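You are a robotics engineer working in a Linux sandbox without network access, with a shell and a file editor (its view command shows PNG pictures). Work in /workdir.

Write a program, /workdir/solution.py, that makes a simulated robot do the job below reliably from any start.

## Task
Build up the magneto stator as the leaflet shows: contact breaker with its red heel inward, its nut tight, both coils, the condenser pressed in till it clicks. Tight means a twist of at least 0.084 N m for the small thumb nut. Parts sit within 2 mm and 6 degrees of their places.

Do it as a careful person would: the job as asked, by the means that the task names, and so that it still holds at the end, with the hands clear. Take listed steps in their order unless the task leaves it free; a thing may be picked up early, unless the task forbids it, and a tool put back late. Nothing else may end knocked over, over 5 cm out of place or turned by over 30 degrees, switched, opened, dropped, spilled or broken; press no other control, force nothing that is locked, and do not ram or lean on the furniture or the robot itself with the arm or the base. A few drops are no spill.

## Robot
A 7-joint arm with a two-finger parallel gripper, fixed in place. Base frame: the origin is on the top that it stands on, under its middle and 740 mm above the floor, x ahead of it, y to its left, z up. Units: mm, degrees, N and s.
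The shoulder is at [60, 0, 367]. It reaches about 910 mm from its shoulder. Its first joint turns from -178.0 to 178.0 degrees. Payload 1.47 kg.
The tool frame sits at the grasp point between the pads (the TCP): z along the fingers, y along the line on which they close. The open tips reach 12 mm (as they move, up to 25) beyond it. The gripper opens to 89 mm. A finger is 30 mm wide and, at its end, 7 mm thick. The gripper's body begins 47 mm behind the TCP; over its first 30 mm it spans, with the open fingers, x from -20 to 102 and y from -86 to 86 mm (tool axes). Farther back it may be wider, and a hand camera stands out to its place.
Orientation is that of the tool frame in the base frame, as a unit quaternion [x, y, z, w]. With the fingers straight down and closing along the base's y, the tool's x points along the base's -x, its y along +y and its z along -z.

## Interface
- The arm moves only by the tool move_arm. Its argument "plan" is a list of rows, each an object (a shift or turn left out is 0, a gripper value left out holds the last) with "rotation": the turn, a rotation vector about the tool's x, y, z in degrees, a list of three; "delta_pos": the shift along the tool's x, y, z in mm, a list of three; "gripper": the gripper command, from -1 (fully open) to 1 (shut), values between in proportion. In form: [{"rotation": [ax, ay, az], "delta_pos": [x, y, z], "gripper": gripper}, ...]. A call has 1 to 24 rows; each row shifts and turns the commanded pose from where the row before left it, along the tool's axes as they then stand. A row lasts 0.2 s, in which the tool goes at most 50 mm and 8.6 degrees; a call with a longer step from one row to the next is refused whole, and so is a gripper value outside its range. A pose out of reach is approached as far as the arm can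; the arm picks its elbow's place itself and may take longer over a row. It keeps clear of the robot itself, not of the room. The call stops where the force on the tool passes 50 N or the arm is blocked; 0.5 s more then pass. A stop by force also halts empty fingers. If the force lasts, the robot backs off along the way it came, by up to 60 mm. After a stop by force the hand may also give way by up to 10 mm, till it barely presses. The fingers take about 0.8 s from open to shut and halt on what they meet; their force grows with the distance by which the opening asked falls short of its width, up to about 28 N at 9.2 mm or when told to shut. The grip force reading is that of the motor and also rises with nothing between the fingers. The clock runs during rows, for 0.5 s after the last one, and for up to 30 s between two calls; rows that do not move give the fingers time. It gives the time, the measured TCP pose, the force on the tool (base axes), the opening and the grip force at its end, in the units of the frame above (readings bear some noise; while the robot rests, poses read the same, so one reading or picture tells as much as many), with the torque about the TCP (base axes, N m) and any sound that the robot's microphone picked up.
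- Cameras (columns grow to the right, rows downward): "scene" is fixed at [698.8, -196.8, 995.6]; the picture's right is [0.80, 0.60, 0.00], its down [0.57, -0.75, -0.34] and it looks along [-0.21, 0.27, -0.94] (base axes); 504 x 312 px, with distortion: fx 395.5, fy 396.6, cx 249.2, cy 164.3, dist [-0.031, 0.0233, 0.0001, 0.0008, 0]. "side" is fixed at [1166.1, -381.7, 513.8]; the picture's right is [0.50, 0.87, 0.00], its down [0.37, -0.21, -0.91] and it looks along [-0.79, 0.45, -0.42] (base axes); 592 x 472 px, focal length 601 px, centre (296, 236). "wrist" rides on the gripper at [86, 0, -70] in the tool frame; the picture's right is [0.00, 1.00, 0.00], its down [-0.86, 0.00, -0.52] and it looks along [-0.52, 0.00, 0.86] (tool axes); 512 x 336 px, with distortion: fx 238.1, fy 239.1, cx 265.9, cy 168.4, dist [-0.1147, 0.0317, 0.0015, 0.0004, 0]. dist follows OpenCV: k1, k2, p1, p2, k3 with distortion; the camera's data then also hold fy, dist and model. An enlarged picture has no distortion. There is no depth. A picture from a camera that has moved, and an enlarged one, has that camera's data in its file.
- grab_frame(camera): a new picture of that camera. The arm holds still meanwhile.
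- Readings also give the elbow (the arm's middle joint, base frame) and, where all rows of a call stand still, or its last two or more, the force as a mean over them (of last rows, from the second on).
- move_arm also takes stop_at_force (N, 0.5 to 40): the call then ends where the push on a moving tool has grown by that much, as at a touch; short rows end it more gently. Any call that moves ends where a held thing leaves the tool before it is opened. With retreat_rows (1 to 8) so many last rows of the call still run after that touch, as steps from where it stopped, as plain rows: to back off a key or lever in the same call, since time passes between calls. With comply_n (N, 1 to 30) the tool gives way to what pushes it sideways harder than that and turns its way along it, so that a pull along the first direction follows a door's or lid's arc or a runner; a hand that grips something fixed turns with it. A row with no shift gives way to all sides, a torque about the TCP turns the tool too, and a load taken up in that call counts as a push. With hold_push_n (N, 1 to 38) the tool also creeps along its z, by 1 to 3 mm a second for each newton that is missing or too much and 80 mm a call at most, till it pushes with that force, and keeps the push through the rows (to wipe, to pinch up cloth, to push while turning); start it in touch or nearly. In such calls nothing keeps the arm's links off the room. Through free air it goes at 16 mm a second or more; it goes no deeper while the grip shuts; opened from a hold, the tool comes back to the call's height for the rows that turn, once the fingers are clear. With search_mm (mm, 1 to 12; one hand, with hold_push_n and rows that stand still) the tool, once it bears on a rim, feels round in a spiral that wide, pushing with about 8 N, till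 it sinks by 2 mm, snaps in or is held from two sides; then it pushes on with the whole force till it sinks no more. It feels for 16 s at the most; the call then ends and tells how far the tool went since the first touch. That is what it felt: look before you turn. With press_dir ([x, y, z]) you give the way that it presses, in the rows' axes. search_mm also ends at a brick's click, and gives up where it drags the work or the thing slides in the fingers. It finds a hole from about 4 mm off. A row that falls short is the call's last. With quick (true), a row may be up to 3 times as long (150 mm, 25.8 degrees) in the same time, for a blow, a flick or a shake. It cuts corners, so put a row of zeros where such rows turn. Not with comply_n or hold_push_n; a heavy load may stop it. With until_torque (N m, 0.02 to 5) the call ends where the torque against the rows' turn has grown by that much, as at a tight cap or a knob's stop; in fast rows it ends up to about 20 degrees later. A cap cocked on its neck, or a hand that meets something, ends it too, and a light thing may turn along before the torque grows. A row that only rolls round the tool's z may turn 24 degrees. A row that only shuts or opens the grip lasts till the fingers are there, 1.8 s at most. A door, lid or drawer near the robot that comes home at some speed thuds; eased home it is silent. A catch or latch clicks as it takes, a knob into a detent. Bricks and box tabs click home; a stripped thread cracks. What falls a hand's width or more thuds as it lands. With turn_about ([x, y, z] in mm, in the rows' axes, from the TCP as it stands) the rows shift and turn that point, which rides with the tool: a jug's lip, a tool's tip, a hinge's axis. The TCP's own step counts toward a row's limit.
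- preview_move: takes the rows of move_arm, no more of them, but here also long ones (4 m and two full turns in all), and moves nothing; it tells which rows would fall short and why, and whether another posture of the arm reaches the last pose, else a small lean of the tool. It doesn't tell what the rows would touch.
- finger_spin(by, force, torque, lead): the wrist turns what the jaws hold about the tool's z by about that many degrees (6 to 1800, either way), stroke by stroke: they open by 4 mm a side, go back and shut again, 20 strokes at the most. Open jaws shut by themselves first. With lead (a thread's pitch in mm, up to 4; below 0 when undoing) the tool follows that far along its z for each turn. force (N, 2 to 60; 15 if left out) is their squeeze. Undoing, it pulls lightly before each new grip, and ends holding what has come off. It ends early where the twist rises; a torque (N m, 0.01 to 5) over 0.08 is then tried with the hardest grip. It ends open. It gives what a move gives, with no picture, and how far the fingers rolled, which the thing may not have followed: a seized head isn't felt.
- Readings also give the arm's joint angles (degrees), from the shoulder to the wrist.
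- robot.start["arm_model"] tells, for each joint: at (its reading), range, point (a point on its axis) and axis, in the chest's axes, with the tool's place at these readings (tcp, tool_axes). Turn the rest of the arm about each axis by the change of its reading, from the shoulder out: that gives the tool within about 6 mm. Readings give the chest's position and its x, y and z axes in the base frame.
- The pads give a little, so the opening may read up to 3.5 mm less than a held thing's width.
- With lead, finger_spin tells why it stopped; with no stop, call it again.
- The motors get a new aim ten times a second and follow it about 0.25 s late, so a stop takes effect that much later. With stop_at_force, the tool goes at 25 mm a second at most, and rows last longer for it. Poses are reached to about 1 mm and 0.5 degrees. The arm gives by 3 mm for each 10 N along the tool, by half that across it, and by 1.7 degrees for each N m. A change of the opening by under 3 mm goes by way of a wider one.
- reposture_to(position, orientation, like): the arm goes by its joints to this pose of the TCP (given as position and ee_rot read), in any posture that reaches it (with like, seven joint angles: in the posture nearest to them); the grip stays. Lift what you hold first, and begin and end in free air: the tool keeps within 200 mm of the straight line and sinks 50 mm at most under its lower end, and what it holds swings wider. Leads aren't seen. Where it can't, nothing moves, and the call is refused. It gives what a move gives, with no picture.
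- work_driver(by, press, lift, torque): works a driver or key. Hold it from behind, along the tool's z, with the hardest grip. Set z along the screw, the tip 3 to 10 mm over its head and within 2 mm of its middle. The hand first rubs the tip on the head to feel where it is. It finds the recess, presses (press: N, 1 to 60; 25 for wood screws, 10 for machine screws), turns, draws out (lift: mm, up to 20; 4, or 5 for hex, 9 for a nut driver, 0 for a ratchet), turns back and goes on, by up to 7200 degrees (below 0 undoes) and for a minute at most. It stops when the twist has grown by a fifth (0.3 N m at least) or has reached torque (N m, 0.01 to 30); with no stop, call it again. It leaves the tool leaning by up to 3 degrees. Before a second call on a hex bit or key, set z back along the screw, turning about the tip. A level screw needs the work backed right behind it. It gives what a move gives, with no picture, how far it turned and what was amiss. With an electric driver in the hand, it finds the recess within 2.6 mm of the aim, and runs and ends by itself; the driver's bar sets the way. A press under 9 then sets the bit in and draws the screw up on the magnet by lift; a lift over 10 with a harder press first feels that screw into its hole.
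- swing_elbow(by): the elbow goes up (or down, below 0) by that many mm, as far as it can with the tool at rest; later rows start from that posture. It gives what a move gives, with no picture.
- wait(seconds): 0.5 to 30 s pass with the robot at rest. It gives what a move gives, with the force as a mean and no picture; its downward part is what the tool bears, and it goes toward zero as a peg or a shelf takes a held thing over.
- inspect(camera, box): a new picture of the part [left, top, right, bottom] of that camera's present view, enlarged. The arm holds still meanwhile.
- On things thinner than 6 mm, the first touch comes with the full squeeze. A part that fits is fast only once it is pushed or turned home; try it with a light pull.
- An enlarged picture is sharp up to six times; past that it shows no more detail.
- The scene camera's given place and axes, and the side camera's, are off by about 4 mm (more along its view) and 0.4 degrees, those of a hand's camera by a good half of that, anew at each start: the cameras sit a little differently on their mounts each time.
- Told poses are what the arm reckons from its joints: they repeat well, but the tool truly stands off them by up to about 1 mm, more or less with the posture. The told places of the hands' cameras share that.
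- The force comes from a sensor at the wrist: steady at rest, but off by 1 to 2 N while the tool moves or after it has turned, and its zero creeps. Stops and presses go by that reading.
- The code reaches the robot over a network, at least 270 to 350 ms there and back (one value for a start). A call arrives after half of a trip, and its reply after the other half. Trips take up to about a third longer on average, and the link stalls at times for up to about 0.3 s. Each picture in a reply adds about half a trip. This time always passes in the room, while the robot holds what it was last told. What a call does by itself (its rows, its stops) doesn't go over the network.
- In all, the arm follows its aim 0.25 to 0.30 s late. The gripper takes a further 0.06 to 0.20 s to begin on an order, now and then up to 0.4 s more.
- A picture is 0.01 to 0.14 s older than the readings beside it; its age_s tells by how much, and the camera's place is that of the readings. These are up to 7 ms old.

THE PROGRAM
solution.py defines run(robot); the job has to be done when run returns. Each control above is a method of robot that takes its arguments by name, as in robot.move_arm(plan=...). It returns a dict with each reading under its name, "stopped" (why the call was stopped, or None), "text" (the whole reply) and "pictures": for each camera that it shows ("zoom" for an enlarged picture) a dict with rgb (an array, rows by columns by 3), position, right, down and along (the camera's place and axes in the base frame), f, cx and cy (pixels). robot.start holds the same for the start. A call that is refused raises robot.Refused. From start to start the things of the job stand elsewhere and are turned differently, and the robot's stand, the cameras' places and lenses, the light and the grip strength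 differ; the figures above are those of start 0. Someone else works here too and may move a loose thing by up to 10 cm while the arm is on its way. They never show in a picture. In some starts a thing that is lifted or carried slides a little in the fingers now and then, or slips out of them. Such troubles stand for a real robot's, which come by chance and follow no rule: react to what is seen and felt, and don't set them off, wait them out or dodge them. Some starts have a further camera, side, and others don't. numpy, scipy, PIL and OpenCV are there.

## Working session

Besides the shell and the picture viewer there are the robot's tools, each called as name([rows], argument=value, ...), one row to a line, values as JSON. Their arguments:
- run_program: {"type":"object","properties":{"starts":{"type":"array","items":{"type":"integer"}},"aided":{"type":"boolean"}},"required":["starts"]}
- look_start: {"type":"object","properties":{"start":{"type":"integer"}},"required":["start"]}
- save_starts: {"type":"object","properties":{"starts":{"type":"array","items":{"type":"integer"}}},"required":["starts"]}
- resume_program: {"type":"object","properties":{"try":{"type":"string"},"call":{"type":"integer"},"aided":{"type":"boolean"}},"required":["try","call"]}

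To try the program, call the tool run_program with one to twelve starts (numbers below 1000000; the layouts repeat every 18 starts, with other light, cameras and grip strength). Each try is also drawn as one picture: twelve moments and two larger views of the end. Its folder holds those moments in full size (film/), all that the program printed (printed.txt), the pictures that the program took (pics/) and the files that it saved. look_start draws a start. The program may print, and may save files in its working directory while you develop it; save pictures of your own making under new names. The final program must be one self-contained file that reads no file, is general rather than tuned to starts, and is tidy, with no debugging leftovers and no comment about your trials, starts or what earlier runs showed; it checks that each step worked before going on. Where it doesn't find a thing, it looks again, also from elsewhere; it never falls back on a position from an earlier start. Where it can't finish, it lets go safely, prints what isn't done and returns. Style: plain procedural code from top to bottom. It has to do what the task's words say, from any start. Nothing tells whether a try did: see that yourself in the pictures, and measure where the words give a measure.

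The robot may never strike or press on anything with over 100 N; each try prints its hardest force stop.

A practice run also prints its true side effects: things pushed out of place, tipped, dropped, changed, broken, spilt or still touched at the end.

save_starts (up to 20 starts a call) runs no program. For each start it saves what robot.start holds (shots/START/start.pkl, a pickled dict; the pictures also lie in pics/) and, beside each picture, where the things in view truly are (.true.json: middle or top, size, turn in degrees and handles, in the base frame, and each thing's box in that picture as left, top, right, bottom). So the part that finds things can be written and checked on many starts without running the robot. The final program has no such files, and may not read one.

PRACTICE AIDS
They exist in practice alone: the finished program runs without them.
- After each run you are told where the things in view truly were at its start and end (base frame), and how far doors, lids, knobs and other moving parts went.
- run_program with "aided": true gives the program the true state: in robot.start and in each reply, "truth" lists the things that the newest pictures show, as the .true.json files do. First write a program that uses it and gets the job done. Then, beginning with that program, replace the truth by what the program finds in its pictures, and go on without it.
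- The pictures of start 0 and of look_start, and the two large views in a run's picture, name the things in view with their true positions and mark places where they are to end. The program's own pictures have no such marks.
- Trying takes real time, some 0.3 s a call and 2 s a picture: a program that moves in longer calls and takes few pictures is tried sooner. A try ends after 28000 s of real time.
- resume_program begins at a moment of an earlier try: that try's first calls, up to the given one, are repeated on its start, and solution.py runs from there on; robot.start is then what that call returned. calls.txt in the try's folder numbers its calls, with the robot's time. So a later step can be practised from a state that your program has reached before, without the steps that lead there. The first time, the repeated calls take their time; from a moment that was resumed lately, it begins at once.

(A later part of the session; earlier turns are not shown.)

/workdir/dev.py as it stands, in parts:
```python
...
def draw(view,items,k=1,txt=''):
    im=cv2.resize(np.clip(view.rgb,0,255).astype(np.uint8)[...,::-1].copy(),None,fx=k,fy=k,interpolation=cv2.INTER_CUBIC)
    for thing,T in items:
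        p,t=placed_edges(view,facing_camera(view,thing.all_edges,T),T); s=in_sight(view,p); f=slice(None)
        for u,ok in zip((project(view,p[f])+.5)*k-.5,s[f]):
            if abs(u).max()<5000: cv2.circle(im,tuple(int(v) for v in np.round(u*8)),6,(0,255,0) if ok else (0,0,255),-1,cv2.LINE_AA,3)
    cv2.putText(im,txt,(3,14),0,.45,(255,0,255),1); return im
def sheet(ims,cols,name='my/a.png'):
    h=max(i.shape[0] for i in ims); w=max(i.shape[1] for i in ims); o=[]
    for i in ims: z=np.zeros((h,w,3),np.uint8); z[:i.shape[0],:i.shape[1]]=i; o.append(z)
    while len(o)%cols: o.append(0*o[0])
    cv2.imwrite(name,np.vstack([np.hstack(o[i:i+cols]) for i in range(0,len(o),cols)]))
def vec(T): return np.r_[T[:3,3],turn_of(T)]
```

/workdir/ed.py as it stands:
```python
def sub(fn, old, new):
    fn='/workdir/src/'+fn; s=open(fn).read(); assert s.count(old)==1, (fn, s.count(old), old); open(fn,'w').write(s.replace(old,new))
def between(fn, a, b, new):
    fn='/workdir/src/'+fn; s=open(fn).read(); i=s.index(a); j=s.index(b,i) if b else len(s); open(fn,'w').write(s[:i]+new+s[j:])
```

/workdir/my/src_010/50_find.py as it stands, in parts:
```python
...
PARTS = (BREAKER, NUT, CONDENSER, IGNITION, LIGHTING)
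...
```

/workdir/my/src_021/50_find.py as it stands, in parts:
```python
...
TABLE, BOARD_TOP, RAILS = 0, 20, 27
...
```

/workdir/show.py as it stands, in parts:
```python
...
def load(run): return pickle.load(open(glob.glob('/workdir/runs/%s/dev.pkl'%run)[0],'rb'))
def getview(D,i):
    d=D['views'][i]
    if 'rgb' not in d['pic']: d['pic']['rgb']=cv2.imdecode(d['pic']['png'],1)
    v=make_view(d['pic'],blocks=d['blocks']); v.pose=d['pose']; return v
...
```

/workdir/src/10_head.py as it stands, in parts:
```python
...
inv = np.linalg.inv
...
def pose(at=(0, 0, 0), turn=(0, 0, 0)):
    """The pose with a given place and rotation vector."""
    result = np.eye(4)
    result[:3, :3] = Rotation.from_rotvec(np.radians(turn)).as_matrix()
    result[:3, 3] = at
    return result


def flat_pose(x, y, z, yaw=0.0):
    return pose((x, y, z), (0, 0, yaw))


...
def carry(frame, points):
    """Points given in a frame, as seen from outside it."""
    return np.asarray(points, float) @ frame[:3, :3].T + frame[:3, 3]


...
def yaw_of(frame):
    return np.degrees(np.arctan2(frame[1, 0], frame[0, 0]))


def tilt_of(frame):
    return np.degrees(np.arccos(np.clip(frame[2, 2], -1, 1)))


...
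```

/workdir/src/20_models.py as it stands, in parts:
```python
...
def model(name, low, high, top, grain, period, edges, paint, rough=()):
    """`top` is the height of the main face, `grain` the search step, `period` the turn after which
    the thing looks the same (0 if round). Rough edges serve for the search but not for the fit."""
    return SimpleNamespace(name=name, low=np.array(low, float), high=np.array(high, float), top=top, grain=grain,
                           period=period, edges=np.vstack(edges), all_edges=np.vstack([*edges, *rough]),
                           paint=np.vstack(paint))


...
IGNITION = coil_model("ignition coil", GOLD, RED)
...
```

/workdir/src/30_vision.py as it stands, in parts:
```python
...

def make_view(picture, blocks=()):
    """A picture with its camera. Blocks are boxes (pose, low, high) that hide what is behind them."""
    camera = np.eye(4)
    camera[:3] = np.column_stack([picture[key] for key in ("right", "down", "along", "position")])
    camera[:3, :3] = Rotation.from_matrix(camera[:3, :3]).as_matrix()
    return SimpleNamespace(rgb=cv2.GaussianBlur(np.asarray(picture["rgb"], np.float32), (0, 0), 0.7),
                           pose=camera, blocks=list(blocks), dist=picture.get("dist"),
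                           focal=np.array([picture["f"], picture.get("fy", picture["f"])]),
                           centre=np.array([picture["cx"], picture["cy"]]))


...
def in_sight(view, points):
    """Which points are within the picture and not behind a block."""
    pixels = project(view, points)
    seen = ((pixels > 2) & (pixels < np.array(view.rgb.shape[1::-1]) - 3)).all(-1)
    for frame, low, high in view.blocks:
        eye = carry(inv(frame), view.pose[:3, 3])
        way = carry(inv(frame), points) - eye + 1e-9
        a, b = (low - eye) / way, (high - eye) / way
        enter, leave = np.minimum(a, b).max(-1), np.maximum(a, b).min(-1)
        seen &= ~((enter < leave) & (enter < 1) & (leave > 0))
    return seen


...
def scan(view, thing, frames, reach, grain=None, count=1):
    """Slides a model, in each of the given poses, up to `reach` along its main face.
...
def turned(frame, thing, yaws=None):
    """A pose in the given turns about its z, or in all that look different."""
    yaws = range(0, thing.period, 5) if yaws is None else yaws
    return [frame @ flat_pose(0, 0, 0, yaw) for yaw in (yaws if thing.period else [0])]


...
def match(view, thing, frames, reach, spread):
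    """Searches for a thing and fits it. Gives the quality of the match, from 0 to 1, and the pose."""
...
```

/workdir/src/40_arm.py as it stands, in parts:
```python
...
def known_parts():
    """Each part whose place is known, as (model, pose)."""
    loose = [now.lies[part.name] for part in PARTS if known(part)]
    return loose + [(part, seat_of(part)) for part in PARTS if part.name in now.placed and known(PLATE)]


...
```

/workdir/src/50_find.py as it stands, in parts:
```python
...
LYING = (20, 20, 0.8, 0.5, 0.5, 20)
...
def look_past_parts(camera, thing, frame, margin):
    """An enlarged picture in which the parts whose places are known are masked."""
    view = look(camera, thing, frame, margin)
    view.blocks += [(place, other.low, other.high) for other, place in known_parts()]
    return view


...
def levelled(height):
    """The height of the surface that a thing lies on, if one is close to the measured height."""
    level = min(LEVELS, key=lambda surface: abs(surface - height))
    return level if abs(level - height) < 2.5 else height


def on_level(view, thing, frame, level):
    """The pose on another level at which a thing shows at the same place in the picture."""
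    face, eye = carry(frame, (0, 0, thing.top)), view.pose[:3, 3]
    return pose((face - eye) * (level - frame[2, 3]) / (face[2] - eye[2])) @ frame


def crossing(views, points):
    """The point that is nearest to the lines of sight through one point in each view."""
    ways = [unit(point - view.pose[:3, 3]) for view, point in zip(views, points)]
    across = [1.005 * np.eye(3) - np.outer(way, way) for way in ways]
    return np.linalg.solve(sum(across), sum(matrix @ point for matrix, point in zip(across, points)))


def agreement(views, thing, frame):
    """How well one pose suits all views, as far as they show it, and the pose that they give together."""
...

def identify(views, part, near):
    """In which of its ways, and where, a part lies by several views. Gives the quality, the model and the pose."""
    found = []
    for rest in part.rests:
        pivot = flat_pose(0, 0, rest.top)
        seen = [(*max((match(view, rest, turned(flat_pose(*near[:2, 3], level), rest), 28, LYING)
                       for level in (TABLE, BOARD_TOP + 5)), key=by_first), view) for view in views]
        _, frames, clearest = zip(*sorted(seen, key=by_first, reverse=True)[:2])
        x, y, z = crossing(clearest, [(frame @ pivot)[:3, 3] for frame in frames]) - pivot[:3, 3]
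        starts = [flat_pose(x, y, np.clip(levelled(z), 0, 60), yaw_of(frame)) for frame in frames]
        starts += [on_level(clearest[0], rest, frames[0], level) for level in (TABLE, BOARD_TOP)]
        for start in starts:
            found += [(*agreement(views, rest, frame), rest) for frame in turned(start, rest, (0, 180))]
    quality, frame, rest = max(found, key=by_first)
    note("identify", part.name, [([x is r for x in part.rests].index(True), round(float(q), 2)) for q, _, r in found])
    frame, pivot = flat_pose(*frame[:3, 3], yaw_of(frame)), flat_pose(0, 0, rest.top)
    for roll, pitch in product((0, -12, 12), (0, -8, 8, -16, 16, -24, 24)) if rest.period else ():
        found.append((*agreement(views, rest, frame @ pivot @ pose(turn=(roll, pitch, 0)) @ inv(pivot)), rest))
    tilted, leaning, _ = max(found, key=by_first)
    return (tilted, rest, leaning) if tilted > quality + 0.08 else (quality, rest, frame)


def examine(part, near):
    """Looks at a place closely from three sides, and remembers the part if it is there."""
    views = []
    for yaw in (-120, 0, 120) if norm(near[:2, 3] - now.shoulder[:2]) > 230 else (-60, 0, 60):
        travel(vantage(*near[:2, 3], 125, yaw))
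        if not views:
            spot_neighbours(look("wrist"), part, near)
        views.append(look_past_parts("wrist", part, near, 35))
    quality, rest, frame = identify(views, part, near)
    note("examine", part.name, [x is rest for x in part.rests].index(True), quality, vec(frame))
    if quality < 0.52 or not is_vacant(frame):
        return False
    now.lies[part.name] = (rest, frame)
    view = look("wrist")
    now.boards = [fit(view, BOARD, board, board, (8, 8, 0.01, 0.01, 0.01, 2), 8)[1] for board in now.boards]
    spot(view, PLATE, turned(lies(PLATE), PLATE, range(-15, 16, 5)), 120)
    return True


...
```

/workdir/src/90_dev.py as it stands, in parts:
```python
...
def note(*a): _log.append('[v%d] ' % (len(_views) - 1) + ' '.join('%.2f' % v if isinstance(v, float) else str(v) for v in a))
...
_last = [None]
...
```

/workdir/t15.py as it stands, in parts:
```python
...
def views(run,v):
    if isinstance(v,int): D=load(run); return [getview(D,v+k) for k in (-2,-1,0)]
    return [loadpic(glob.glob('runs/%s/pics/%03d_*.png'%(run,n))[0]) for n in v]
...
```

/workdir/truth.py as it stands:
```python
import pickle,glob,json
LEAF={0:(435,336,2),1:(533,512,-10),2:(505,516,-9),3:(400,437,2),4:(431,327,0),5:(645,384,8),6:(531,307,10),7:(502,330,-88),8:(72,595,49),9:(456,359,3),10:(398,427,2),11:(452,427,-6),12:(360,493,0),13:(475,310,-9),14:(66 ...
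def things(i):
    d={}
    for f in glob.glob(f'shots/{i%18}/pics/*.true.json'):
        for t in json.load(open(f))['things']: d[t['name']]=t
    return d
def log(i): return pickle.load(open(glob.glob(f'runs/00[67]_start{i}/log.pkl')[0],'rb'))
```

```bash
cd /workdir && cat t29.py; cat t26.py; cat src/90_dev.py; cat src/97_drop.py; ls runs | tail -20
```

```text
from t10 import *
from show import load,getview
import dev
dev.note=lambda *a:print(*a)
D=load('034_start10'); V=[getview(D,i) for i in(33,34,35)]; rest=NUT.rests[1]; ims=[]
for v in V:
    for level in (0,25):
        q,T=match(v,rest,turned(flat_pose(617,265,level),rest),28,LYING); print(round(q,2),vec(T),vec(on_level(v,rest,T,20)))
        ims.append(draw(v,[(rest,T)]))
q,r,T=identify(V,NUT,flat_pose(617,265,0)); print(q,vec(T))
from t10 import *
import dev
C,H=pickle.load(open('/tmp/nut.pkl','rb')); del H
last=[None]
def nt(*a): last[0]=a
dev.note=nt
for run,i,k,tilt,p,V in C:
    t=time.time(); q,rest,T=identify(V,NUT,flat_pose(*p[:3])); L=last[0][2]
    print(run[4:],i,'was',k,tilt,'->',[x is rest for x in NUT.rests].index(True),round(q,2),[max(b for a,b in L if a==j) for j in range(3)],round(tilt_of(T)),round(time.time()-t,1))

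# ================================================================ development only
import pickle as _pickle, time as _time, traceback as _tb, re as _re
np.set_printoptions(precision=2, suppress=True, linewidth=200)
_log, _fits, _views = [], [], []
def vec(T): return np.r_[T[:3, 3], turn_of(T)]
def note(*a): _log.append('[v%d] ' % (len(_views) - 1) + ' '.join('%.2f' % v if isinstance(v, float) else str(v) for v in a))
_command = command
def command(name, **k):
    if len(_log) > 4000: raise RuntimeError('dev: too long')
    r = _command(name, **k)
    extra = ' / '.join(l for l in r['text'].split('\n') if not _re.match(r'(time|position|ee_rot|wrist_force|ft_torque|opening|finger_force|joint angles|elbow|chest \w+|truth|joints allow.*|mean force|stopped.*):', l))[:420]
    _log.append('  > %s%s t%.0f p%s F%s Tz%s op%.1f/%.0f %s %s' % (name[:6], len(k.get('plan', '')) or '', r['time'], r['position'], r['wrist_force'], r['ft_torque'][2], r['opening'], r['finger_force'], r['stopped'] or '', extra))
    return r
_make_view = make_view
_last = [None]
def _settle():
    if _last[0] is not None: _views[-1]['pose'] = _last[0].pose
def make_view(picture, *a, **k):
    _settle(); v = _last[0] = _make_view(picture, *a, **k); v.index = len(_views)
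    pic = dict(picture); pic['png'] = cv2.imencode('.png', np.asarray(pic.pop('rgb'), np.uint8))[1] if len(_views) < 600 else None
    _views.append(dict(pic=pic, blocks=v.blocks, tool=tool(), held=now.held and (now.held[0].name, now.held[1]), opening=now.reply['opening'], truth=now.reply.get('truth')))
    if len(_views) % 25 == 0: open('dev.txt', 'w').write('\n'.join(_log))
    return v
_fit = fit
def fit(view, thing, frame, prior, *a):
    r = _fit(view, thing, frame, prior, *a)
    if len(_fits) < 30000: _fits.append((view.index, thing.name, r[1], r[0], prior))
    return r
_run = run
def run(robot):
    t0 = _time.process_time(); w0 = _time.time()
    try: _run(robot)
    except Exception: _log.append(_tb.format_exc()); print(_tb.format_exc()[-500:])
    _settle()
    open('dev.txt', 'w').write('\n'.join(_log) + '\ncpu %.1f wall %.0f\n' % (_time.process_time() - t0, _time.time() - w0)); _pickle.dump(dict(views=_views, fits=_fits), open('dev.pkl', 'wb'))
_get_clear = get_clear
def get_clear():
    _get_clear()
    if left_to_do():
        look("scene"); look("wrist")
        note("TRUTH", [(t['name'][:9], t['centre'], t['yaw'], t['tilt']) for t in now.reply.get('truth') or [] if 'stator' not in t['name']])

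_rng = None
def truth_of(part):
    for t in now.reply.get('truth') or []:
        if part.name in t['name']: return t
def drop(part):
    """Lets the held part fall at a random point of the carry."""
    global _rng
    _rng = _rng or np.random.default_rng(int(abs(lies(PLATE)[0, 3]) * 1000))
    now.seat_yaw = 0
    goal = over_seat(CARRYING - part.seat[2, 3]); start = now.aim
    if (part is NUT or part is BREAKER) and _rng.random() < 0.75:
        mid = pose((goal[:3, 3] - start[:3, 3]) * _rng.uniform(0, 0.7)) @ start
        for yaw in _rng.permutation([0, 90, 180, 270]):
            at = flat_pose(*mid[:2, 3], 110 + 30 * (part is BREAKER), yaw) @ pose(turn=(0, -(55 if part is NUT else 80), 0)) @ DOWN
            j = posture(at)
            if j is not None and j[5] > 10 and crowding(carry(at, hand_points(40)), obstacles()) == 0:
                travel(at); now.held = None; set_fingers(part.width + 12); command('wait', seconds=1)
                travel(vantage(*at[:2, 3], 150, 0)); return
    way, turn = goal[:3, 3] - start[:3, 3], turn_of(inv(start) @ goal)
    count = int(np.ceil(norm(way) / 24)); turn = turn * min(1, 7 * count / norm(turn))
    rows = [{"delta_pos": ((start @ pose(turn=turn * i / count))[:3, :3].T @ way / count).tolist(), "rotation": (turn / count).tolist()} for i in range(count)]
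    k = int(_rng.integers(0, count - 1))
    rows[k]['gripper'] = 1 - 2 * (part.width + 8) / FULLY_OPEN
    now.held = None
    command('move_arm', plan=rows[:min(k + 4, 24)]); command('wait', seconds=1); now.aim = tool()
_pick_up, _dropped = pick_up, set()
def pick_up(part):
    _pick_up(part)
    if part.name not in _dropped:
        _dropped.add(part.name); held = now.held; drop(part); set_fingers(0); now.held = held
        raise Trouble('dev drop')
_examine = examine
def examine(part, near):
    r = _examine(part, near); command('wait', seconds=0.5); t = truth_of(part)
    note('IS', part.name, t and (t['centre'], t['yaw'], t['tilt']), r and carry(lies(part), (now.lies[part.name][0].low + now.lies[part.name][0].high) / 2))
    return r
_mount = mount
def mount(part):
    if part is NUT and part.name in _dropped and QUICK:
        pick_up(part); put_on(part); now.done.add(part.name)
    else: _mount(part)
QUICK = True
032_start16
032_start2
032_start4
032_start8
033_start1
033_start16
033_start2
034_start10
034_start14
034_start3
034_start8
035_start14
035_start3
035_start8
036_start11
036_start12
036_start17
036_start5
036_start7
036_start9
```

```bash
cd /workdir && grep -v "^  >" runs/036_start5/dev.txt | grep -vE "\] (AL|ST|sighting|identify)" | cut -c1-230 | head -90
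```

```text
[v3] spot stator plate 25 0.11 [1263.76  -34.09    0.03    0.12   -0.02   45.56]
[v4] spot stator plate 25 0.10 [1190.62    6.41    0.04    0.05   -0.15  -88.63]
[v6] BOARD 0.99 [274.92 151.3   -0.39  -0.     0.     8.08]
[v6] BOARD 0.97 [702.85 139.17  -2.28   0.     0.   175.59]
[v6] board contact breaker 0.76 [314.77 120.08  27.02   0.09   0.04  15.98]
[v6] board thumb nut 0.72 [304.03 195.98  20.     0.06   0.05  10.31]
[v6] board condenser 0.69 [695.38 201.38  19.96  -0.04   0.18 172.53]
[v6] board ignition coil 0.79 [247.28 185.7   20.04  -0.03   0.1  -78.47]
[v6] board lighting coil 0.76 [762.62 103.2   19.95   0.07   0.05 143.66]
[v8] spot stator plate 25 0.79 [506.27 110.11   3.24  -0.58   0.39  12.28]
[v8] leaflet 0.52 [702.62 238.24   3.24   0.     0.   174.28]
[v8] leaflet 0.51 [ 263.71 -453.48    3.24   -0.     -0.   -107.72]
[v9] BOARD 0.97 [706.69 149.87   5.99  -0.     0.   174.75]
[v10] leaflet 0.74 [ 609.15  584.43    3.24   -0.     -0.   -172.72]
[v10] leaflet 0.65 [609.05 159.72   3.24   0.     0.   157.28]
[v11] BOARD 0.67 [702.85 139.13  -2.24   0.     0.   175.64]
[v12] leaflet 0.98 [659.35 287.56   3.24   0.     0.     7.28]
[v14] BOARD 0.97 [281.37 160.05   5.56  -0.     0.     7.23]
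[v14] BOARD 0.95 [709.27 141.58   4.74   0.     0.   174.76]
[v17] mounting [ 0.41  0.33  6.37  0.01  0.01 -0.01] 0.32 [-1.3   0.83  0.  ]
[v17] grip contact breaker 6.99 (4, True, 0, 36, array([ 27.,  13.,   0., 162.,   5.,   9.,   6.]))
[v18] spot thumb nut 22 0.67 [310.29 206.82  19.69   0.05   0.07  -2.23]
[v18] spot contact breaker 25 0.80 [320.7  130.82  27.14   0.01   0.21  15.18]
[v19] spot contact breaker 3 0.90 [320.28 130.5   27.     0.01  -0.36  15.03]
[v19] grip contact breaker 5.61 (4, True, 0, 36, array([ 28.,  14.,   0., 160.,   5.,  10.,   8.]))
[v20] spot thumb nut 22 0.68 [309.99 206.89  19.48  -0.01   0.04   1.88]
[v20] spot contact breaker 25 0.79 [320.74 130.7   27.32  -0.02   0.19  15.14]
[v21] spot contact breaker 3 0.91 [320.34 130.34  27.17  -0.11  -0.31  15.07]
[v21] grip contact breaker 5.63 (4, True, 0, 36, array([ 28.,  14.,   0., 160.,   5.,  10.,   8.]))
[v22] held contact breaker 0.86 [ 0.06 -0.42  0.15 -0.76 -0.29  0.09]
[v23] held contact breaker 0.82 [ 0.1  -0.24 -0.22 -0.07 -0.09  0.15]
[v23] TROUBLE dev drop
[v25] TRUTH [('ignition ', [250.0, 197.0, 30.0], -169.0, 0), ('lighting ', [772.0, 112.0, 30.0], 53.0, 0), ('contact b', [418.0, 181.0, 13.0], -180.0, 90), ('small thu', [311.0, 207.0, 31.0], 7.0, 0), ('condenser', [703.0, 209.0, 
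[v33] spot thumb nut 22 0.66 [310.62 207.05  19.34   0.06   0.01   3.09]
[v33] spot ignition coil 22 0.77 [253.72 196.7   20.04   0.02   0.02 -79.01]
[v36] examine contact breaker 6 0.55 [249.94 208.35  19.98   0.     0.   -87.3 ]
[v37] spot stator plate 120 0.64 [508.46 105.13  -0.35  -0.23  -0.12  12.9 ]
[v37] IS contact breaker ([418.0, 181.0, 13.0], -180.0, 90) [249.94 208.35  34.79]
[v37] grip contact breaker 156.37 (25, False, 55, np.float64(41.55361941517099), array([ 11.,  29.,   0., 169., -52., -32., 147.]))
[v37] set_down contact breaker 55 17.56 [642.1  131.68  24.1  -44.96 -41.62 -86.36] [ 23.41  59.54   0.    73.35 -29.19  65.19 134.36]
[v37] TROUBLE reposture_to was refused: it found no way there; nothing moved
[v37] set_down contact breaker 0 11.02 [226.99 109.94  20.    -0.     0.   -52.7 ] [ 18.98  10.35   0.   166.51  65.72  26.14   6.5 ]
[v39] TRUTH [('ignition ', [232.0, 100.0, 30.0], -143.0, 0), ('lighting ', [772.0, 112.0, 30.0], 53.0, 0), ('contact b', [418.0, 181.0, 13.0], -180.0, 90), ('small thu', [311.0, 207.0, 31.0], 7.0, 0), ('condenser', [703.0, 209.0, 
[v49] examine contact breaker 5 0.53 [216.11  95.42  -0.04   0.     0.   -39.94]
[v50] spot stator plate 120 0.66 [509.14 104.86  -0.08  -0.36   0.1   12.07]
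[v50] IS contact breaker ([418.0, 181.0, 13.0], -180.0, 90) [216.11  95.42  12.38]
[v50] grip contact breaker inf False
[v50] drag contact breaker 300 False
[v50] grip contact breaker inf False
[v54] spot ignition coil 22 0.17 [232.24 210.65  20.06   0.02   0.01  88.55]
[v57] examine contact breaker 5 0.46 [228.8   86.44  -0.05   0.     0.   120.82]
[v57] IS contact breaker ([418.0, 181.0, 13.0], -180.0, 90) False
[v68] examine contact breaker 5 0.54 [216.16  96.21   0.02   0.     0.   -49.9 ]
[v69] spot stator plate 120 0.70 [509.3  105.58   0.4   -0.13  -0.08  12.26]
[v69] IS contact breaker ([418.0, 181.0, 13.0], -180.0, 90) [216.16  96.21  12.44]
[v69] grip contact breaker inf False
[v69] drag contact breaker 300 False
[v69] grip contact breaker inf False
[v78] examine contact breaker 5 0.47 [240.57  94.78  19.95   0.     0.   127.35]
[v78] IS contact breaker ([418.0, 181.0, 13.0], -180.0, 90) False
[v87] examine contact breaker 5 0.53 [221.11  97.03  -0.07   0.     0.   -49.08]
[v88] spot stator plate 120 0.69 [508.86 105.52   0.61  -0.09  -0.09  12.27]
[v88] IS contact breaker ([418.0, 181.0, 13.0], -180.0, 90) [221.11  97.03  12.35]
[v88] grip contact breaker inf False
[v88] drag contact breaker 300 False
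[v88] grip contact breaker inf False
[v98] examine contact breaker 5 0.52 [231.01  90.25   4.72   0.     0.   -56.71]
[v99] spot stator plate 120 0.64 [508.27 105.95   0.62  -0.23   0.11  12.29]
[v99] IS contact breaker ([418.0, 181.0, 13.0], -180.0, 90) [231.01  90.25  17.14]
[v99] grip contact breaker inf False
[v99] drag contact breaker 300 False
[v99] grip contact breaker inf False
[v108] examine contact breaker 5 0.49 [220.9   99.82   0.02   0.     0.   -48.02]
[v108] IS contact breaker ([418.0, 181.0, 13.0], -180.0, 90) False
[v124] examine contact breaker 5 0.55 [224.25 106.61  10.24   0.     0.   -56.6 ]
[v125] spot stator plate 120 0.67 [508.59 105.83   0.66  -0.24   0.09  12.38]
[v125] IS contact breaker ([418.0, 181.0, 13.0], -180.0, 90) [224.25 106.61  22.67]
[v125] grip contact breaker 119.97 (20, False, 0, np.float64(43.26154054831258), array([ 31.,   9.,   0., 169.,  82.,  20.,   6.]))
[v125] set_down contact breaker 0 8.51 [227.41 109.89  20.     0.    -0.   -52.67] [ 30.62   6.01   0.   169.8   72.87  20.85  11.17]
[v135] examine contact breaker 5 0.55 [223.67 110.18  10.48   0.     0.   -56.82]
[v136] spot stator plate 120 0.66 [508.4  105.96   0.67  -0.26   0.09  12.21]
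[v136] IS contact breaker ([418.0, 181.0, 13.0], -180.0, 90) [223.67 110.18  22.9 ]
[v136] grip contact breaker 119.79 (20, False, 0, np.float64(22.0), array([ 34.,  11.,   0., 166.,   1.,  23.,   0.]))
[v136] TROUBLE something is in the way of gripping the contact breaker
[v138] TRUTH [('ignition ', [232.0, 103.0, 30.0], -146.0, 0), ('lighting ', [772.0, 112.0, 30.0], 53.0, 0), ('contact b', [418.0, 181.0, 13.0], -180.0, 90), ('small thu', [311.0, 207.0, 31.0], 7.0, 0), ('condenser', [703.0, 209.0,
[v147] examine contact breaker 5 0.53 [224.98 109.74  11.78   0.     0.   -59.23]
[v148] spot stator plate 120 0.67 [508.53 105.69   0.72  -0.26   0.08  12.29]
[v148] IS contact breaker ([418.0, 181.0, 13.0], -180.0, 90) [224.98 109.74  24.2 ]
[v148] grip contact breaker 118.36 (20, False, 0, np.float64(43.26154054831258), array([ 21.,  10.,  15., 168., -80.,  23.,  -5.]))
[v148] set_down contact breaker 0 16.14 [643.03 143.78  20.    -0.     0.   -64.41] [ 18.44  47.53   0.    95.4  -32.12  39.07 -71.59]
```

```bash
cd /workdir && cat show.py shm.py t10.py; ls dev.py; head -c 600 ed.py
```

```text
# show.py run fit-indices... : draws fits of a run
import sys
from dev import *
MOD={m.name:m for m in (PLATE,BREAKER,NUT,CONDENSER,IGNITION,LIGHTING,BOARD,LEAFLET)}
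def load(run): return pickle.load(open(glob.glob('/workdir/runs/%s/dev.pkl'%run)[0],'rb'))
def getview(D,i):
    d=D['views'][i]
    if 'rgb' not in d['pic']: d['pic']['rgb']=cv2.imdecode(d['pic']['png'],1)
    v=make_view(d['pic'],blocks=d['blocks']); v.pose=d['pose']; return v
if __name__=='__main__':
    D=load(sys.argv[1]); ims=[]
    for a in sys.argv[2:]:
        if ':' in a: r,a=a.split(':'); D=load(r)
        if a[0]=='v': ims.append(draw(getview(D,int(a[1:])),[],1,a)); continue
        best={}
        for i,n,T,q,_ in D['fits']:
            if i==int(a) and q>=best.get(n,(0,))[0]: best[n]=(q,T)
        ims.append(draw(getview(D,int(a)),[(MOD[n],T) for n,(q,T) in best.items()],1,a+' '+' '.join('%s %.2f'%(n[:6],q) for n,(q,T) in best.items())))
    sheet(ims,3)
# shm.py run views... : views with masks
import sys
from show import *
D=load(sys.argv[1]); ims=[]
for a in sys.argv[2:]:
    v=getview(D,int(a)); im=draw(v,[],1,a)
    for F,lo,hi in v.blocks[8:]:
        P=carry(F,box_corners(lo,hi))
        if (((P-v.pose[:3,3])@v.pose[:3,2])>10).all(): cv2.polylines(im,[cv2.convexHull(project(v,P).clip(-3000,3000).astype(np.int32))],True,(0,255,0),1)
    ims.append(im)
sheet(ims,3)
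from dev import *
s=pickle.load(open('shots/0/start.pkl','rb')); now.arm=s['arm_model']; now.chest=pose(s['chest position']); now.shoulder=carry(now.chest,now.arm['point'][0])
if __name__=='__main__':
  for a,b in (([64.5,46.5,0,150,56.6,-47,21.6],[32,51.8,0,91.7,-56.8,50.5,130]),([13.5,57.2,0,81.8,-25,26,-126],[9.2,65.4,0,60.2,17,68.5,43.5])):
    a,b=np.array(a),np.array(b); P=np.array([chain(a+s*(b-a))[0][:3,3] for s in np.linspace(0,1,11)]); print(P.round().T)
dev.py
def sub(fn, old, new):
    fn='/workdir/src/'+fn; s=open(fn).read(); assert s.count(old)==1, (fn, s.count(old), old); open(fn,'w').write(s.replace(old,new))
def between(fn, a, b, new):
    fn='/workdir/src/'+fn; s=open(fn).read(); i=s.index(a); j=s.index(b,i) if b else len(s); open(fn,'w').write(s[:i]+new+s[j:])
```

```bash
cd /workdir && for r in runs/02[59]_* runs/03[01]_*; do grep -B3 "TROUBLE" $r/dev.txt | grep -B3 -E "TROUBLE.*(slipped|not in the|badly)" | cut -c1-170 | sed "s|^|${r:5} |" | tail -4; done | head -120
```

```text
025_start55   > move_a5 t775 p[197.7, 189.6, 109.7] F[0.3, 0.3, 0.1] Tz0.01 op20.0/1  
025_start55 [v95] held ignition coil 0.14 [ 0.1   0.5   0.23  0.09 -0.46  0.12]
025_start55 [v95] TROUBLE the ignition coil sits badly in the fingers
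025_start55 [v95] TROUBLE the ignition coil has slipped out of the fingers
025_start59 [v53] ST 3.50 [-0.05  0.25  3.99] [ 0.1  0.7 -0.1] [0.26 0.73 0.  ] True
025_start59   > move_a1 t672 p[485.9, 101.9, 67.7] F[0.1, 0.3, -0.8] Tz0.0 op20.2/24  
025_start59 [v54] held ignition coil 0.45 [ 0.05  0.36 -0.11 -0.17  0.3   0.11]
025_start59 [v54] TROUBLE the ignition coil sits badly in the fingers
025_start64 [v62] ST 3.50 [-0.5   0.14  3.55] [0.  0.1 0.2] [-0.05 -0.57  0.  ] True
025_start64   > move_a1 t589 p[487.0, 99.8, 65.5] F[0.1, 0.1, -0.8] Tz0.0 op20.0/28  
025_start64 [v63] held lighting coil 0.48 [-0.04  0.22 -0.45  0.11  0.41  0.01]
025_start64 [v63] TROUBLE the lighting coil sits badly in the fingers
029_start67 [v88] held ignition coil 0.62 [0.5  0.03 0.07 0.33 0.17 0.36]
029_start67   > move_a2 t674 p[142.9, 229.8, 54.4] F[0.1, 0.3, -0.6] Tz0.0 op19.9/28  
029_start67   > move_a4 t676 p[182.9, 230.8, 54.8] F[0.1, 0.0, 0.0] Tz0.0 op16.8/2  
029_start67 [v88] TROUBLE the ignition coil has slipped out of the fingers
029_start70   > move_a13 t675 p[599.6, -507.6, 50.4] F[0.0, 0.1, 0.2] Tz0.01 op31.9/0  
029_start70   > move_a3 t677 p[600.1, -507.6, 49.6] F[-0.4, 0.1, 0.1] Tz0.02 op19.9/28  
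029_start70 [v63] held lighting coil 0.95 [-0.73  0.29  0.06  0.23  0.13 -0.42]
029_start70 [v63] TROUBLE the lighting coil has slipped out of the fingers
030_start2019   > move_a5 t249 p[333.3, 235.2, 105.7] F[0.4, 0.2, -0.7] Tz-0.04 op12.7/25  
030_start2019 [v58] set_down thumb nut 86 89.00 [696.88 259.91  30.47  59.52 -70.37  63.83] [14.86 57.56  0.   81.   44.09 37.75 79.68]
030_start2019   > move_a2 t252 p[332.7, 235.2, 145.9] F[0.7, 0.7, -0.7] Tz-0.11 op0.0/12  
030_start2019 [v58] TROUBLE the thumb nut has slipped out of the fingers
030_start2021   > move_a12 t735 p[766.1, 113.2, 50.0] F[-0.1, -0.3, 0.1] Tz0.0 op31.5/0  
030_start2021   > move_a3 t737 p[765.9, 113.2, 49.9] F[0.0, 0.3, 0.2] Tz-0.01 op20.0/28  
030_start2021 [v67] held lighting coil 0.95 [ 0.07 -0.43 -0.14  0.55  0.43 -0.04]
030_start2021 [v67] TROUBLE the lighting coil has slipped out of the fingers
030_start2023 [v44] held condenser 0.64 [-0.06  0.02  0.27  0.17 -0.16 -0.02]
030_start2023   > move_a5 t545 p[235.9, 143.2, 116.4] F[0.0, 0.3, -0.2] Tz0.01 op17.8/28  
030_start2023 [v45] held condenser 0.68 [ 0.02  0.23  0.1  -0.09 -0.02 -0.01]
030_start2023 [v45] TROUBLE the condenser has slipped out of the fingers
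030_start2024   > move_a5 t102 p[93.8, 334.9, 115.1] F[0.0, 0.4, 0.1] Tz-0.01 op12.5/0  
030_start2024 [v23] held thumb nut 0.00 [-0.  0. -0.  0.  0.  0.]
030_start2024 [v23] TROUBLE the thumb nut sits badly in the fingers
030_start2024 [v23] TROUBLE the thumb nut has slipped out of the fingers
031_start2028 [v41] held condenser 0.69 [-0.55  0.4  -0.03  0.22 -0.46 -0.06]
031_start2028   > move_a5 t571 p[632.9, 304.0, 115.4] F[0.3, 0.0, -0.6] Tz-0.01 op18.1/27  
031_start2028 [v42] held condenser 0.74 [ 0.02 -0.17  0.16 -0.07 -0.06 -0.01]
031_start2028 [v42] TROUBLE the condenser has slipped out of the fingers
031_start2034 [v42] held condenser 0.74 [-0.    0.02  0.33  0.23 -0.16 -0.01]
031_start2034   > move_a5 t575 p[645.8, 71.6, 115.5] F[0.0, 0.0, -0.9] Tz0.0 op17.7/28  
031_start2034 [v43] held condenser 0.76 [ 0.41  0.06 -4.37 -0.01 -0.47 -0.  ]
031_start2034 [v43] TROUBLE the condenser has slipped out of the fingers
031_start2036   > move_a1 t657 p[156.4, 244.0, 56.1] F[-0.3, 0.2, -0.8] Tz0.0 op20.0/28  
031_start2036   > move_a2 t659 p[157.0, 258.9, 56.6] F[-0.2, 0.0, -0.9] Tz0.0 op20.0/28  
031_start2036   > move_a5 t660 p[160.8, 259.8, 110.5] F[-0.2, -0.1, -0.1] Tz0.0 op0.0/7  
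031_start2036 [v57] TROUBLE the ignition coil is not in the fingers
```

```bash
cd /workdir && cat dev.py | head -40; grep -v "^  >" runs/036_start9/dev.txt | grep -E "examine ign|IS ign|identify ign|TRUTH" | cut -c1-330 | tail -16
```

```text
import glob,pickle,time,cv2,numpy as np
from truth import *
for f in sorted(glob.glob('/workdir/src/[1-8]*.py')): exec(compile(open(f).read(),f,'exec'))
np.set_printoptions(precision=2,suppress=True,linewidth=170)
NAMES={'stator plate':PLATE,'contact breaker':BREAKER,'small thumb nut':NUT,'condenser':CONDENSER,'ignition coil':IGNITION,'lighting coil':LIGHTING}
def true_pose(t):
    n=t['name']; c=t['centre']; z=t['foot_top_z'][0]
    if 'coil' in n: return flat_pose(c[0],c[1],z,t['yaw']+90)@flat_pose(0,3,0)
    if n=='contact breaker': return flat_pose(c[0],c[1],z,t['yaw'])@flat_pose(0,-4,0)
    return flat_pose(c[0],c[1],z,t['yaw'])
def draw(view,items,k=1,txt=''):
    im=cv2.resize(np.clip(view.rgb,0,255).astype(np.uint8)[...,::-1].copy(),None,fx=k,fy=k,interpolation=cv2.INTER_CUBIC)
    for thing,T in items:
        p,t=placed_edges(view,facing_camera(view,thing.all_edges,T),T); s=in_sight(view,p); f=slice(None)
        for u,ok in zip((project(view,p[f])+.5)*k-.5,s[f]):
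            if abs(u).max()<5000: cv2.circle(im,tuple(int(v) for v in np.round(u*8)),6,(0,255,0) if ok else (0,0,255),-1,cv2.LINE_AA,3)
    cv2.putText(im,txt,(3,14),0,.45,(255,0,255),1); return im
def sheet(ims,cols,name='my/a.png'):
    h=max(i.shape[0] for i in ims); w=max(i.shape[1] for i in ims); o=[]
    for i in ims: z=np.zeros((h,w,3),np.uint8); z[:i.shape[0],:i.shape[1]]=i; o.append(z)
    while len(o)%cols: o.append(0*o[0])
    cv2.imwrite(name,np.vstack([np.hstack(o[i:i+cols]) for i in range(0,len(o),cols)]))
def vec(T): return np.r_[T[:3,3],turn_of(T)]
[v451] TRUTH [('ignition ', [310.0, 221.0, 27.0], 86.0, 97), ('lighting ', [786.0, 61.0, 30.0], -86.0, 0), ('contact b', [504.0, 158.0, 36.0], -171.0, 0), ('small thu', [496.0, 161.0, 56.0], 40.0, 0), ('condenser', [514.0, 100.0, 45.0], 150.0, 0)]
[v462] identify ignition coil [(0, 0.39), (0, 0.33), (0, 0.41), (0, 0.36), (0, 0.31), (0, 0.29), (0, 0.36), (0, 0.3), (1, 0.4), (1, 0.4), (1, 0.38), (1, 0.38), (1, 0.39), (1, 0.39), (1, 0.37), (1, 0.37), (2, 0.43), (2, 0.43), (2, 0.45), (2, 0.45), (2, 0.43), (2, 0.43), (2, 0.37), (2, 0.37)]
[v462] examine ignition coil 2 0.45 [ 309.91  221.28    7.3    -0.     -0.   -165.41]
[v462] IS ignition coil ([310.0, 221.0, 27.0], 86.0, 97) False
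[v556] TRUTH [('ignition ', [310.0, 221.0, 27.0], 86.0, 97), ('lighting ', [786.0, 61.0, 30.0], -86.0, 0), ('contact b', [504.0, 158.0, 36.0], -171.0, 0), ('small thu', [496.0, 161.0, 56.0], 40.0, 0), ('condenser', [514.0, 100.0, 45.0], 150.0, 0)]
[v568] identify ignition coil [(0, 0.4), (0, 0.33), (0, 0.37), (0, 0.34), (0, 0.31), (0, 0.27), (0, 0.37), (0, 0.3), (1, 0.41), (1, 0.41), (1, 0.41), (1, 0.4), (1, 0.4), (1, 0.4), (1, 0.38), (1, 0.38), (2, 0.45), (2, 0.45), (2, 0.45), (2, 0.45), (2, 0.46), (2, 0.46), (2, 0.32), (2, 0.32)]
[v568] examine ignition coil 2 0.46 [310.   222.2   -0.01   0.     0.     9.36]
[v568] IS ignition coil ([310.0, 221.0, 27.0], 86.0, 97) False
[v605] identify ignition coil [(0, 0.38), (0, 0.34), (0, 0.35), (0, 0.32), (0, 0.35), (0, 0.33), (0, 0.27), (0, 0.28), (1, 0.39), (1, 0.39), (1, 0.4), (1, 0.4), (1, 0.39), (1, 0.39), (1, 0.36), (1, 0.36), (2, 0.4), (2, 0.4), (2, 0.46), (2, 0.46), (2, 0.44), (2, 0.44), (2, 0.35), (2, 0.35)]
[v605] examine ignition coil 2 0.46 [311.02 221.28   7.94   0.     0.    12.79]
[v605] IS ignition coil ([310.0, 221.0, 27.0], 86.0, 97) False
[v665] TRUTH [('ignition ', [310.0, 221.0, 27.0], 86.0, 97), ('lighting ', [786.0, 61.0, 30.0], -86.0, 0), ('contact b', [504.0, 158.0, 36.0], -171.0, 0), ('small thu', [496.0, 161.0, 56.0], 40.0, 0), ('condenser', [514.0, 100.0, 45.0], 150.0, 0)]
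[v676] identify ignition coil [(0, 0.37), (0, 0.32), (0, 0.35), (0, 0.35), (0, 0.35), (0, 0.32), (0, 0.36), (0, 0.29), (1, 0.4), (1, 0.4), (1, 0.38), (1, 0.38), (1, 0.39), (1, 0.39), (1, 0.37), (1, 0.37), (2, 0.41), (2, 0.41), (2, 0.42), (2, 0.41), (2, 0.41), (2, 0.41), (2, 0.36), (2, 0.35)]
[v676] examine ignition coil 2 0.42 [311.47 221.72  10.04   0.     0.     5.62]
[v676] IS ignition coil ([310.0, 221.0, 27.0], 86.0, 97) False
[v771] TRUTH [('ignition ', [310.0, 221.0, 27.0], 86.0, 97), ('lighting ', [786.0, 61.0, 30.0], -86.0, 0), ('contact b', [504.0, 158.0, 36.0], -171.0, 0), ('small thu', [496.0, 161.0, 56.0], 40.0, 0), ('condenser', [514.0, 100.0, 45.0], 150.0, 0)]
```

```bash
cd /workdir && cat > t30.py <<'E'
from t10 import *
from show import load,getview
import dev
dev.note=lambda *a:None
D=load('036_start9'); V=[getview(D,i) for i in(140,141,142)]; ims=[]
del D
for k in (1,2):
    rest=IGNITION.rests[k]; pivot=flat_pose(0,0,rest.top); out=[]
    t=time.time()
    for yaw in (0,10):
      for roll in range(-50,51,10):
        for z in (6,12,18):
            c=flat_pose(0,0,13)
            F=flat_pose(310,221,z,yaw)@c@pose(turn=(roll,0,0))@inv(c)
            q,T=agreement(V,rest,F); q,T=agreement(V,rest,T)
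            out.append((q,yaw,roll,z,T))
    out.sort(key=by_first,reverse=True)
    for o in out[:4]: print(k,round(o[0],2),o[1:4],vec(o[4]))
    print(time.time()-t)
    ims+=[draw(v,[(rest,out[0][4])]) for v in V]
sheet(ims,3)
E
python3 t30.py
```

```text
1 0.64 (10, -20, 12) [311.48 216.29  13.05 -21.38  -0.09  13.13]
1 0.58 (10, -30, 12) [311.98 215.48  13.32 -28.87  -0.46  14.05]
1 0.57 (10, -20, 18) [311.17 217.96  17.94 -19.34  -0.21  14.17]
1 0.51 (10, -30, 18) [311.07 214.54  19.71 -29.73  -2.75   9.84]
11.008052825927734
2 0.51 (10, -20, 12) [312.48 215.61  12.96 -20.2   -0.96  13.19]
2 0.49 (10, -10, 6) [310.62 217.57   6.42 -10.16  -0.8   10.25]
2 0.49 (10, -30, 6) [311.31 214.98   7.75 -30.32  -1.4   11.55]
2 0.47 (10, -30, 12) [311.32 214.24  13.85 -30.3   -2.17  11.16]
9.469652652740479
```

View /workdir/my/a.png

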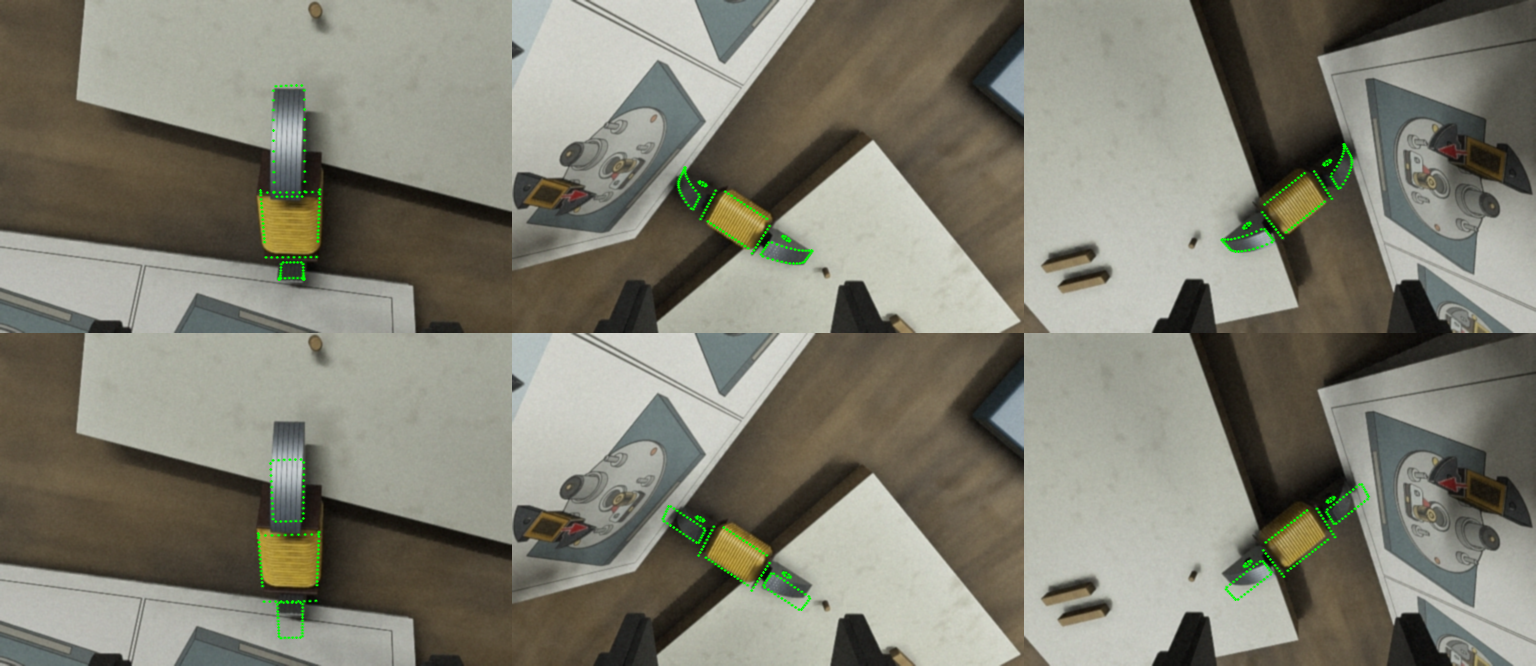

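```bash
cd /workdir && cp -r src my/src_036 && cat > /tmp/mk.py <<'E'
import re,glob,pickle,sys
C=[]
for r in sorted(glob.glob('/workdir/runs/0[23]*')):
    try: L=open(r+'/dev.txt').read().split('\n')
    except: continue
    L=[l for l in L if re.match(r'\[v\d+\] (examine|IS) ',l)]
    out=[]
    for a,b in zip(L,L[1:]):
        m=re.match(r'\[v(\d+)\] examine (.*?) (\d) ([\d.]+) \[(.*)\]',a); n=re.match(r'\[v\d+\] IS .*? \((\[.*?\]), (.*?), (\d+)\)',b)
        if m and n and int(m[1])<600: out.append((int(m[1]),m[2],int(m[3]),float(m[4]),[float(x) for x in m[5].split()],eval(n[1]),int(n[3])))
    if not out: continue
    try: D=pickle.load(open(r+'/dev.pkl','rb'))
    except: continue
    seen=[]
    for o in out:
        key=(o[1],round(o[4][0]/15),round(o[4][1]/15),o[6])
        if key in seen: continue
        seen.append(key)
        C.append((r[14:],*o,[{k:D['views'][i][k] for k in('pic','blocks','pose')} for i in(o[0]-2,o[0]-1,o[0])]))
    del D
pickle.dump(C,open('/tmp/ex.pkl','wb'))
import numpy as np, collections
print(len(C),collections.Counter((c[2],np.hypot(c[5][0]-c[6][0],c[5][1]-c[6][1])<20, c[7] not in (0,90,180)) for c in C))
E
python3 /tmp/mk.py; ls -la /tmp/ex.pkl
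```

```text
283 Counter({('thumb nut', np.True_, False): 89, ('contact breaker', np.True_, False): 59, ('condenser', np.True_, False): 48, ('ignition coil', np.True_, False): 27, ('lighting coil', np.True_, False): 24, ('ignition coil', np.True_, True): 7, ('contact breaker', np.False_, False): 7, ('thumb nut', np.False_, False): 6, ('condenser', np.False_, True): 6, ('condenser', np.True_, True): 4, ('contact breaker', np.True_, True): 3, ('lighting coil', np.True_, True): 2, ('condenser', np.False_, False): 1})
-rw-r--r-- 1 agent agent 251210925 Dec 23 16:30 /tmp/ex.pkl
```

```bash
cd /workdir && python3 - <<'E'
from ed import *
sub('30_vision.py','''def make_view(picture, blocks=()):
    """A picture with its camera. Blocks are boxes (pose, low, high) that hide what is behind them."""''','''def make_view(picture, blocks=()):
    """A picture with its camera.

    Blocks are boxes (pose, low, high) that hide what is behind them. Masks also hide what is in front of them.
    """''')
sub('30_vision.py','pose=camera, blocks=list(blocks), dist=','pose=camera, blocks=list(blocks), masks=[], dist=')
sub('30_vision.py','''    """Which points are within the picture and not behind a block."""''','''    """Which points are within the picture and not hidden."""''')
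sub('30_vision.py','''    for frame, low, high in view.blocks:
''','''    for (frame, low, high), depth in [*product(view.blocks, [1]), *product(view.masks, [np.inf])]:
''')
sub('30_vision.py','(enter < leave) & (enter < 1) & (leave > 0)','(enter < leave) & (enter < depth) & (leave > 0)')
sub('50_find.py','view.blocks += [(place, other.low, other.high) for other, place in known_parts()]','view.masks = [(place, other.low, other.high) for other, place in known_parts()]')
between('50_find.py','def identify(','def examine(','''def lying_level(views, rest, near):
    """The best level pose of a thing by several views, as (agreement, pose)."""
    pivot = flat_pose(0, 0, rest.top)
    seen = [(*max((match(view, rest, turned(flat_pose(*near[:2, 3], level), rest), 28, LYING)
                   for level in (TABLE, BOARD_TOP + 5)), key=by_first), view) for view in views]
    _, frames, clearest = zip(*sorted(seen, key=by_first, reverse=True)[:2])
    x, y, z = crossing(clearest, [(frame @ pivot)[:3, 3] for frame in frames]) - pivot[:3, 3]
    starts = [flat_pose(x, y, np.clip(levelled(z), 0, 60), yaw_of(frame)) for frame in frames]
    starts += [on_level(clearest[0], rest, frames[0], level) for level in (TABLE, BOARD_TOP)]
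    quality, frame = max((agreement(views, rest, frame) for start in starts for frame in turned(start, rest, (0, 180))),
                         key=by_first)
    return quality, flat_pose(*frame[:3, 3], yaw_of(frame))


def lying_aslant(views, rest, level):
    """The best sloping pose near a level one, as over the rim of a board, as (agreement, pose)."""
    pivot, (length, width, _), found = flat_pose(0, 0, rest.top), rest.high - rest.low, []
    for sideways, slope in product((0, -12, 12), range(-32, 33, 8)):
        start = level @ pivot @ pose(turn=(sideways, slope, 0) if length > width else (slope, sideways, 0)) @ inv(pivot)
        seen = [(*scan(view, rest, [start], 7)[0], view) for view in views]
        _, frames, clearest = zip(*sorted(seen, key=by_first, reverse=True)[:2])
        shift = crossing(clearest, [(frame @ pivot)[:3, 3] for frame in frames]) - (start @ pivot)[:3, 3]
        found.append(agreement(views, rest, pose(shift) @ start))
    return agreement(views, rest, max(found, key=by_first)[1])


def identify(views, part, near):
    """In which of its ways, and where, a part lies by several views. Gives the quality, the pose and the model."""
    level = sorted(((*lying_level(views, rest, near), rest) for rest in part.rests), key=by_first, reverse=True)
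    aslant = [(*lying_aslant(views, rest, frame), rest) for _, frame, rest in level[:3] if rest.period]
    note("identify", part.name, [([x is r for x in part.rests].index(True), round(float(q), 2)) for q, _, r in level + aslant])
    return max([level[0], *[found for found in aslant if found[0] > level[0][0] + 0.08]], key=by_first)


''')
sub('50_find.py','quality, rest, frame = identify(views, part, near)','quality, frame, rest = identify(views, part, near)')
sub('90_dev.py',"_views[-1]['pose'] = _last[0].pose","_views[-1].update(pose=_last[0].pose, masks=_last[0].masks)")
E
cat > t31.py <<'E'
from t10 import *
import dev,sys
C=pickle.load(open('/tmp/ex.pkl','rb'))
last=[None]
def nt(*a): last[0]=a
dev.note=nt
P={p.name:p for p in PARTS}
def view(d):
    pic=dict(d['pic']); pic['rgb']=cv2.imdecode(pic['png'],1)
    ism=lambda b:any(np.allclose(b[1],r.low) and np.allclose(b[2],r.high) for p in PARTS for r in p.rests)
    v=make_view(pic,[b for b in d['blocks'] if not ism(b)]); v.masks=[b for b in d['blocks'] if ism(b)]; v.pose=d['pose']; return v
if __name__=='__main__':
  a,b=int(sys.argv[1]),int(sys.argv[2]); sel=sys.argv[3]
  for n,(run,i,name,k,q0,p,c,tilt,V) in enumerate(C):
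    true=np.hypot(p[0]-c[0],p[1]-c[1])<20; odd=tilt not in(0,90,180)
    if n%b!=a or (sel=='odd' and true and not odd) or (sel=='even' and not(true and not odd)): continue
    t=time.time(); q,T,rest=identify([view(d) for d in V],P[name],flat_pose(*p[:3])); L=last[0][2]; m=carry(T,(rest.low+rest.high)/2)
    print(n,run,i,name[:9],'T' if true else 'F',tilt,'was',k,q0,round(tilt_of(pose(turn=p[3:]))),'->',[x is rest for x in P[name].rests].index(True),round(q,2),round(tilt_of(T)),'err',(m-c).round(),L[:3],L[len(P[name].rests):],round(time.time()-t),flush=True)
E
(python3 t31.py 0 2 odd > /tmp/o0.txt & python3 t31.py 1 2 odd > /tmp/o1.txt; wait); sort -n /tmp/o0.txt /tmp/o1.txt
```

```text
Traceback (most recent call last):
Traceback (most recent call last):
  File "/workdir/t31.py", line 17, in <module>
    t=time.time(); q,T,rest=identify([view(d) for d in V],P[name],flat_pose(*p[:3])); L=last[0][2]; m=carry(T,(rest.low+rest.high)/2)
                                      ~~~~^^^
  File "/workdir/t31.py", line 9, in view
    pic=dict(d['pic']); pic['rgb']=cv2.imdecode(pic['png'],1)
                                                ~~~^^^^^^^
KeyError: 'png'
  File "/workdir/t31.py", line 17, in <module>
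    t=time.time(); q,T,rest=identify([view(d) for d in V],P[name],flat_pose(*p[:3])); L=last[0][2]; m=carry(T,(rest.low+rest.high)/2)
                                      ~~~~^^^
  File "/workdir/t31.py", line 9, in view
    pic=dict(d['pic']); pic['rgb']=cv2.imdecode(pic['png'],1)
                                                ~~~^^^^^^^
KeyError: 'png'
```

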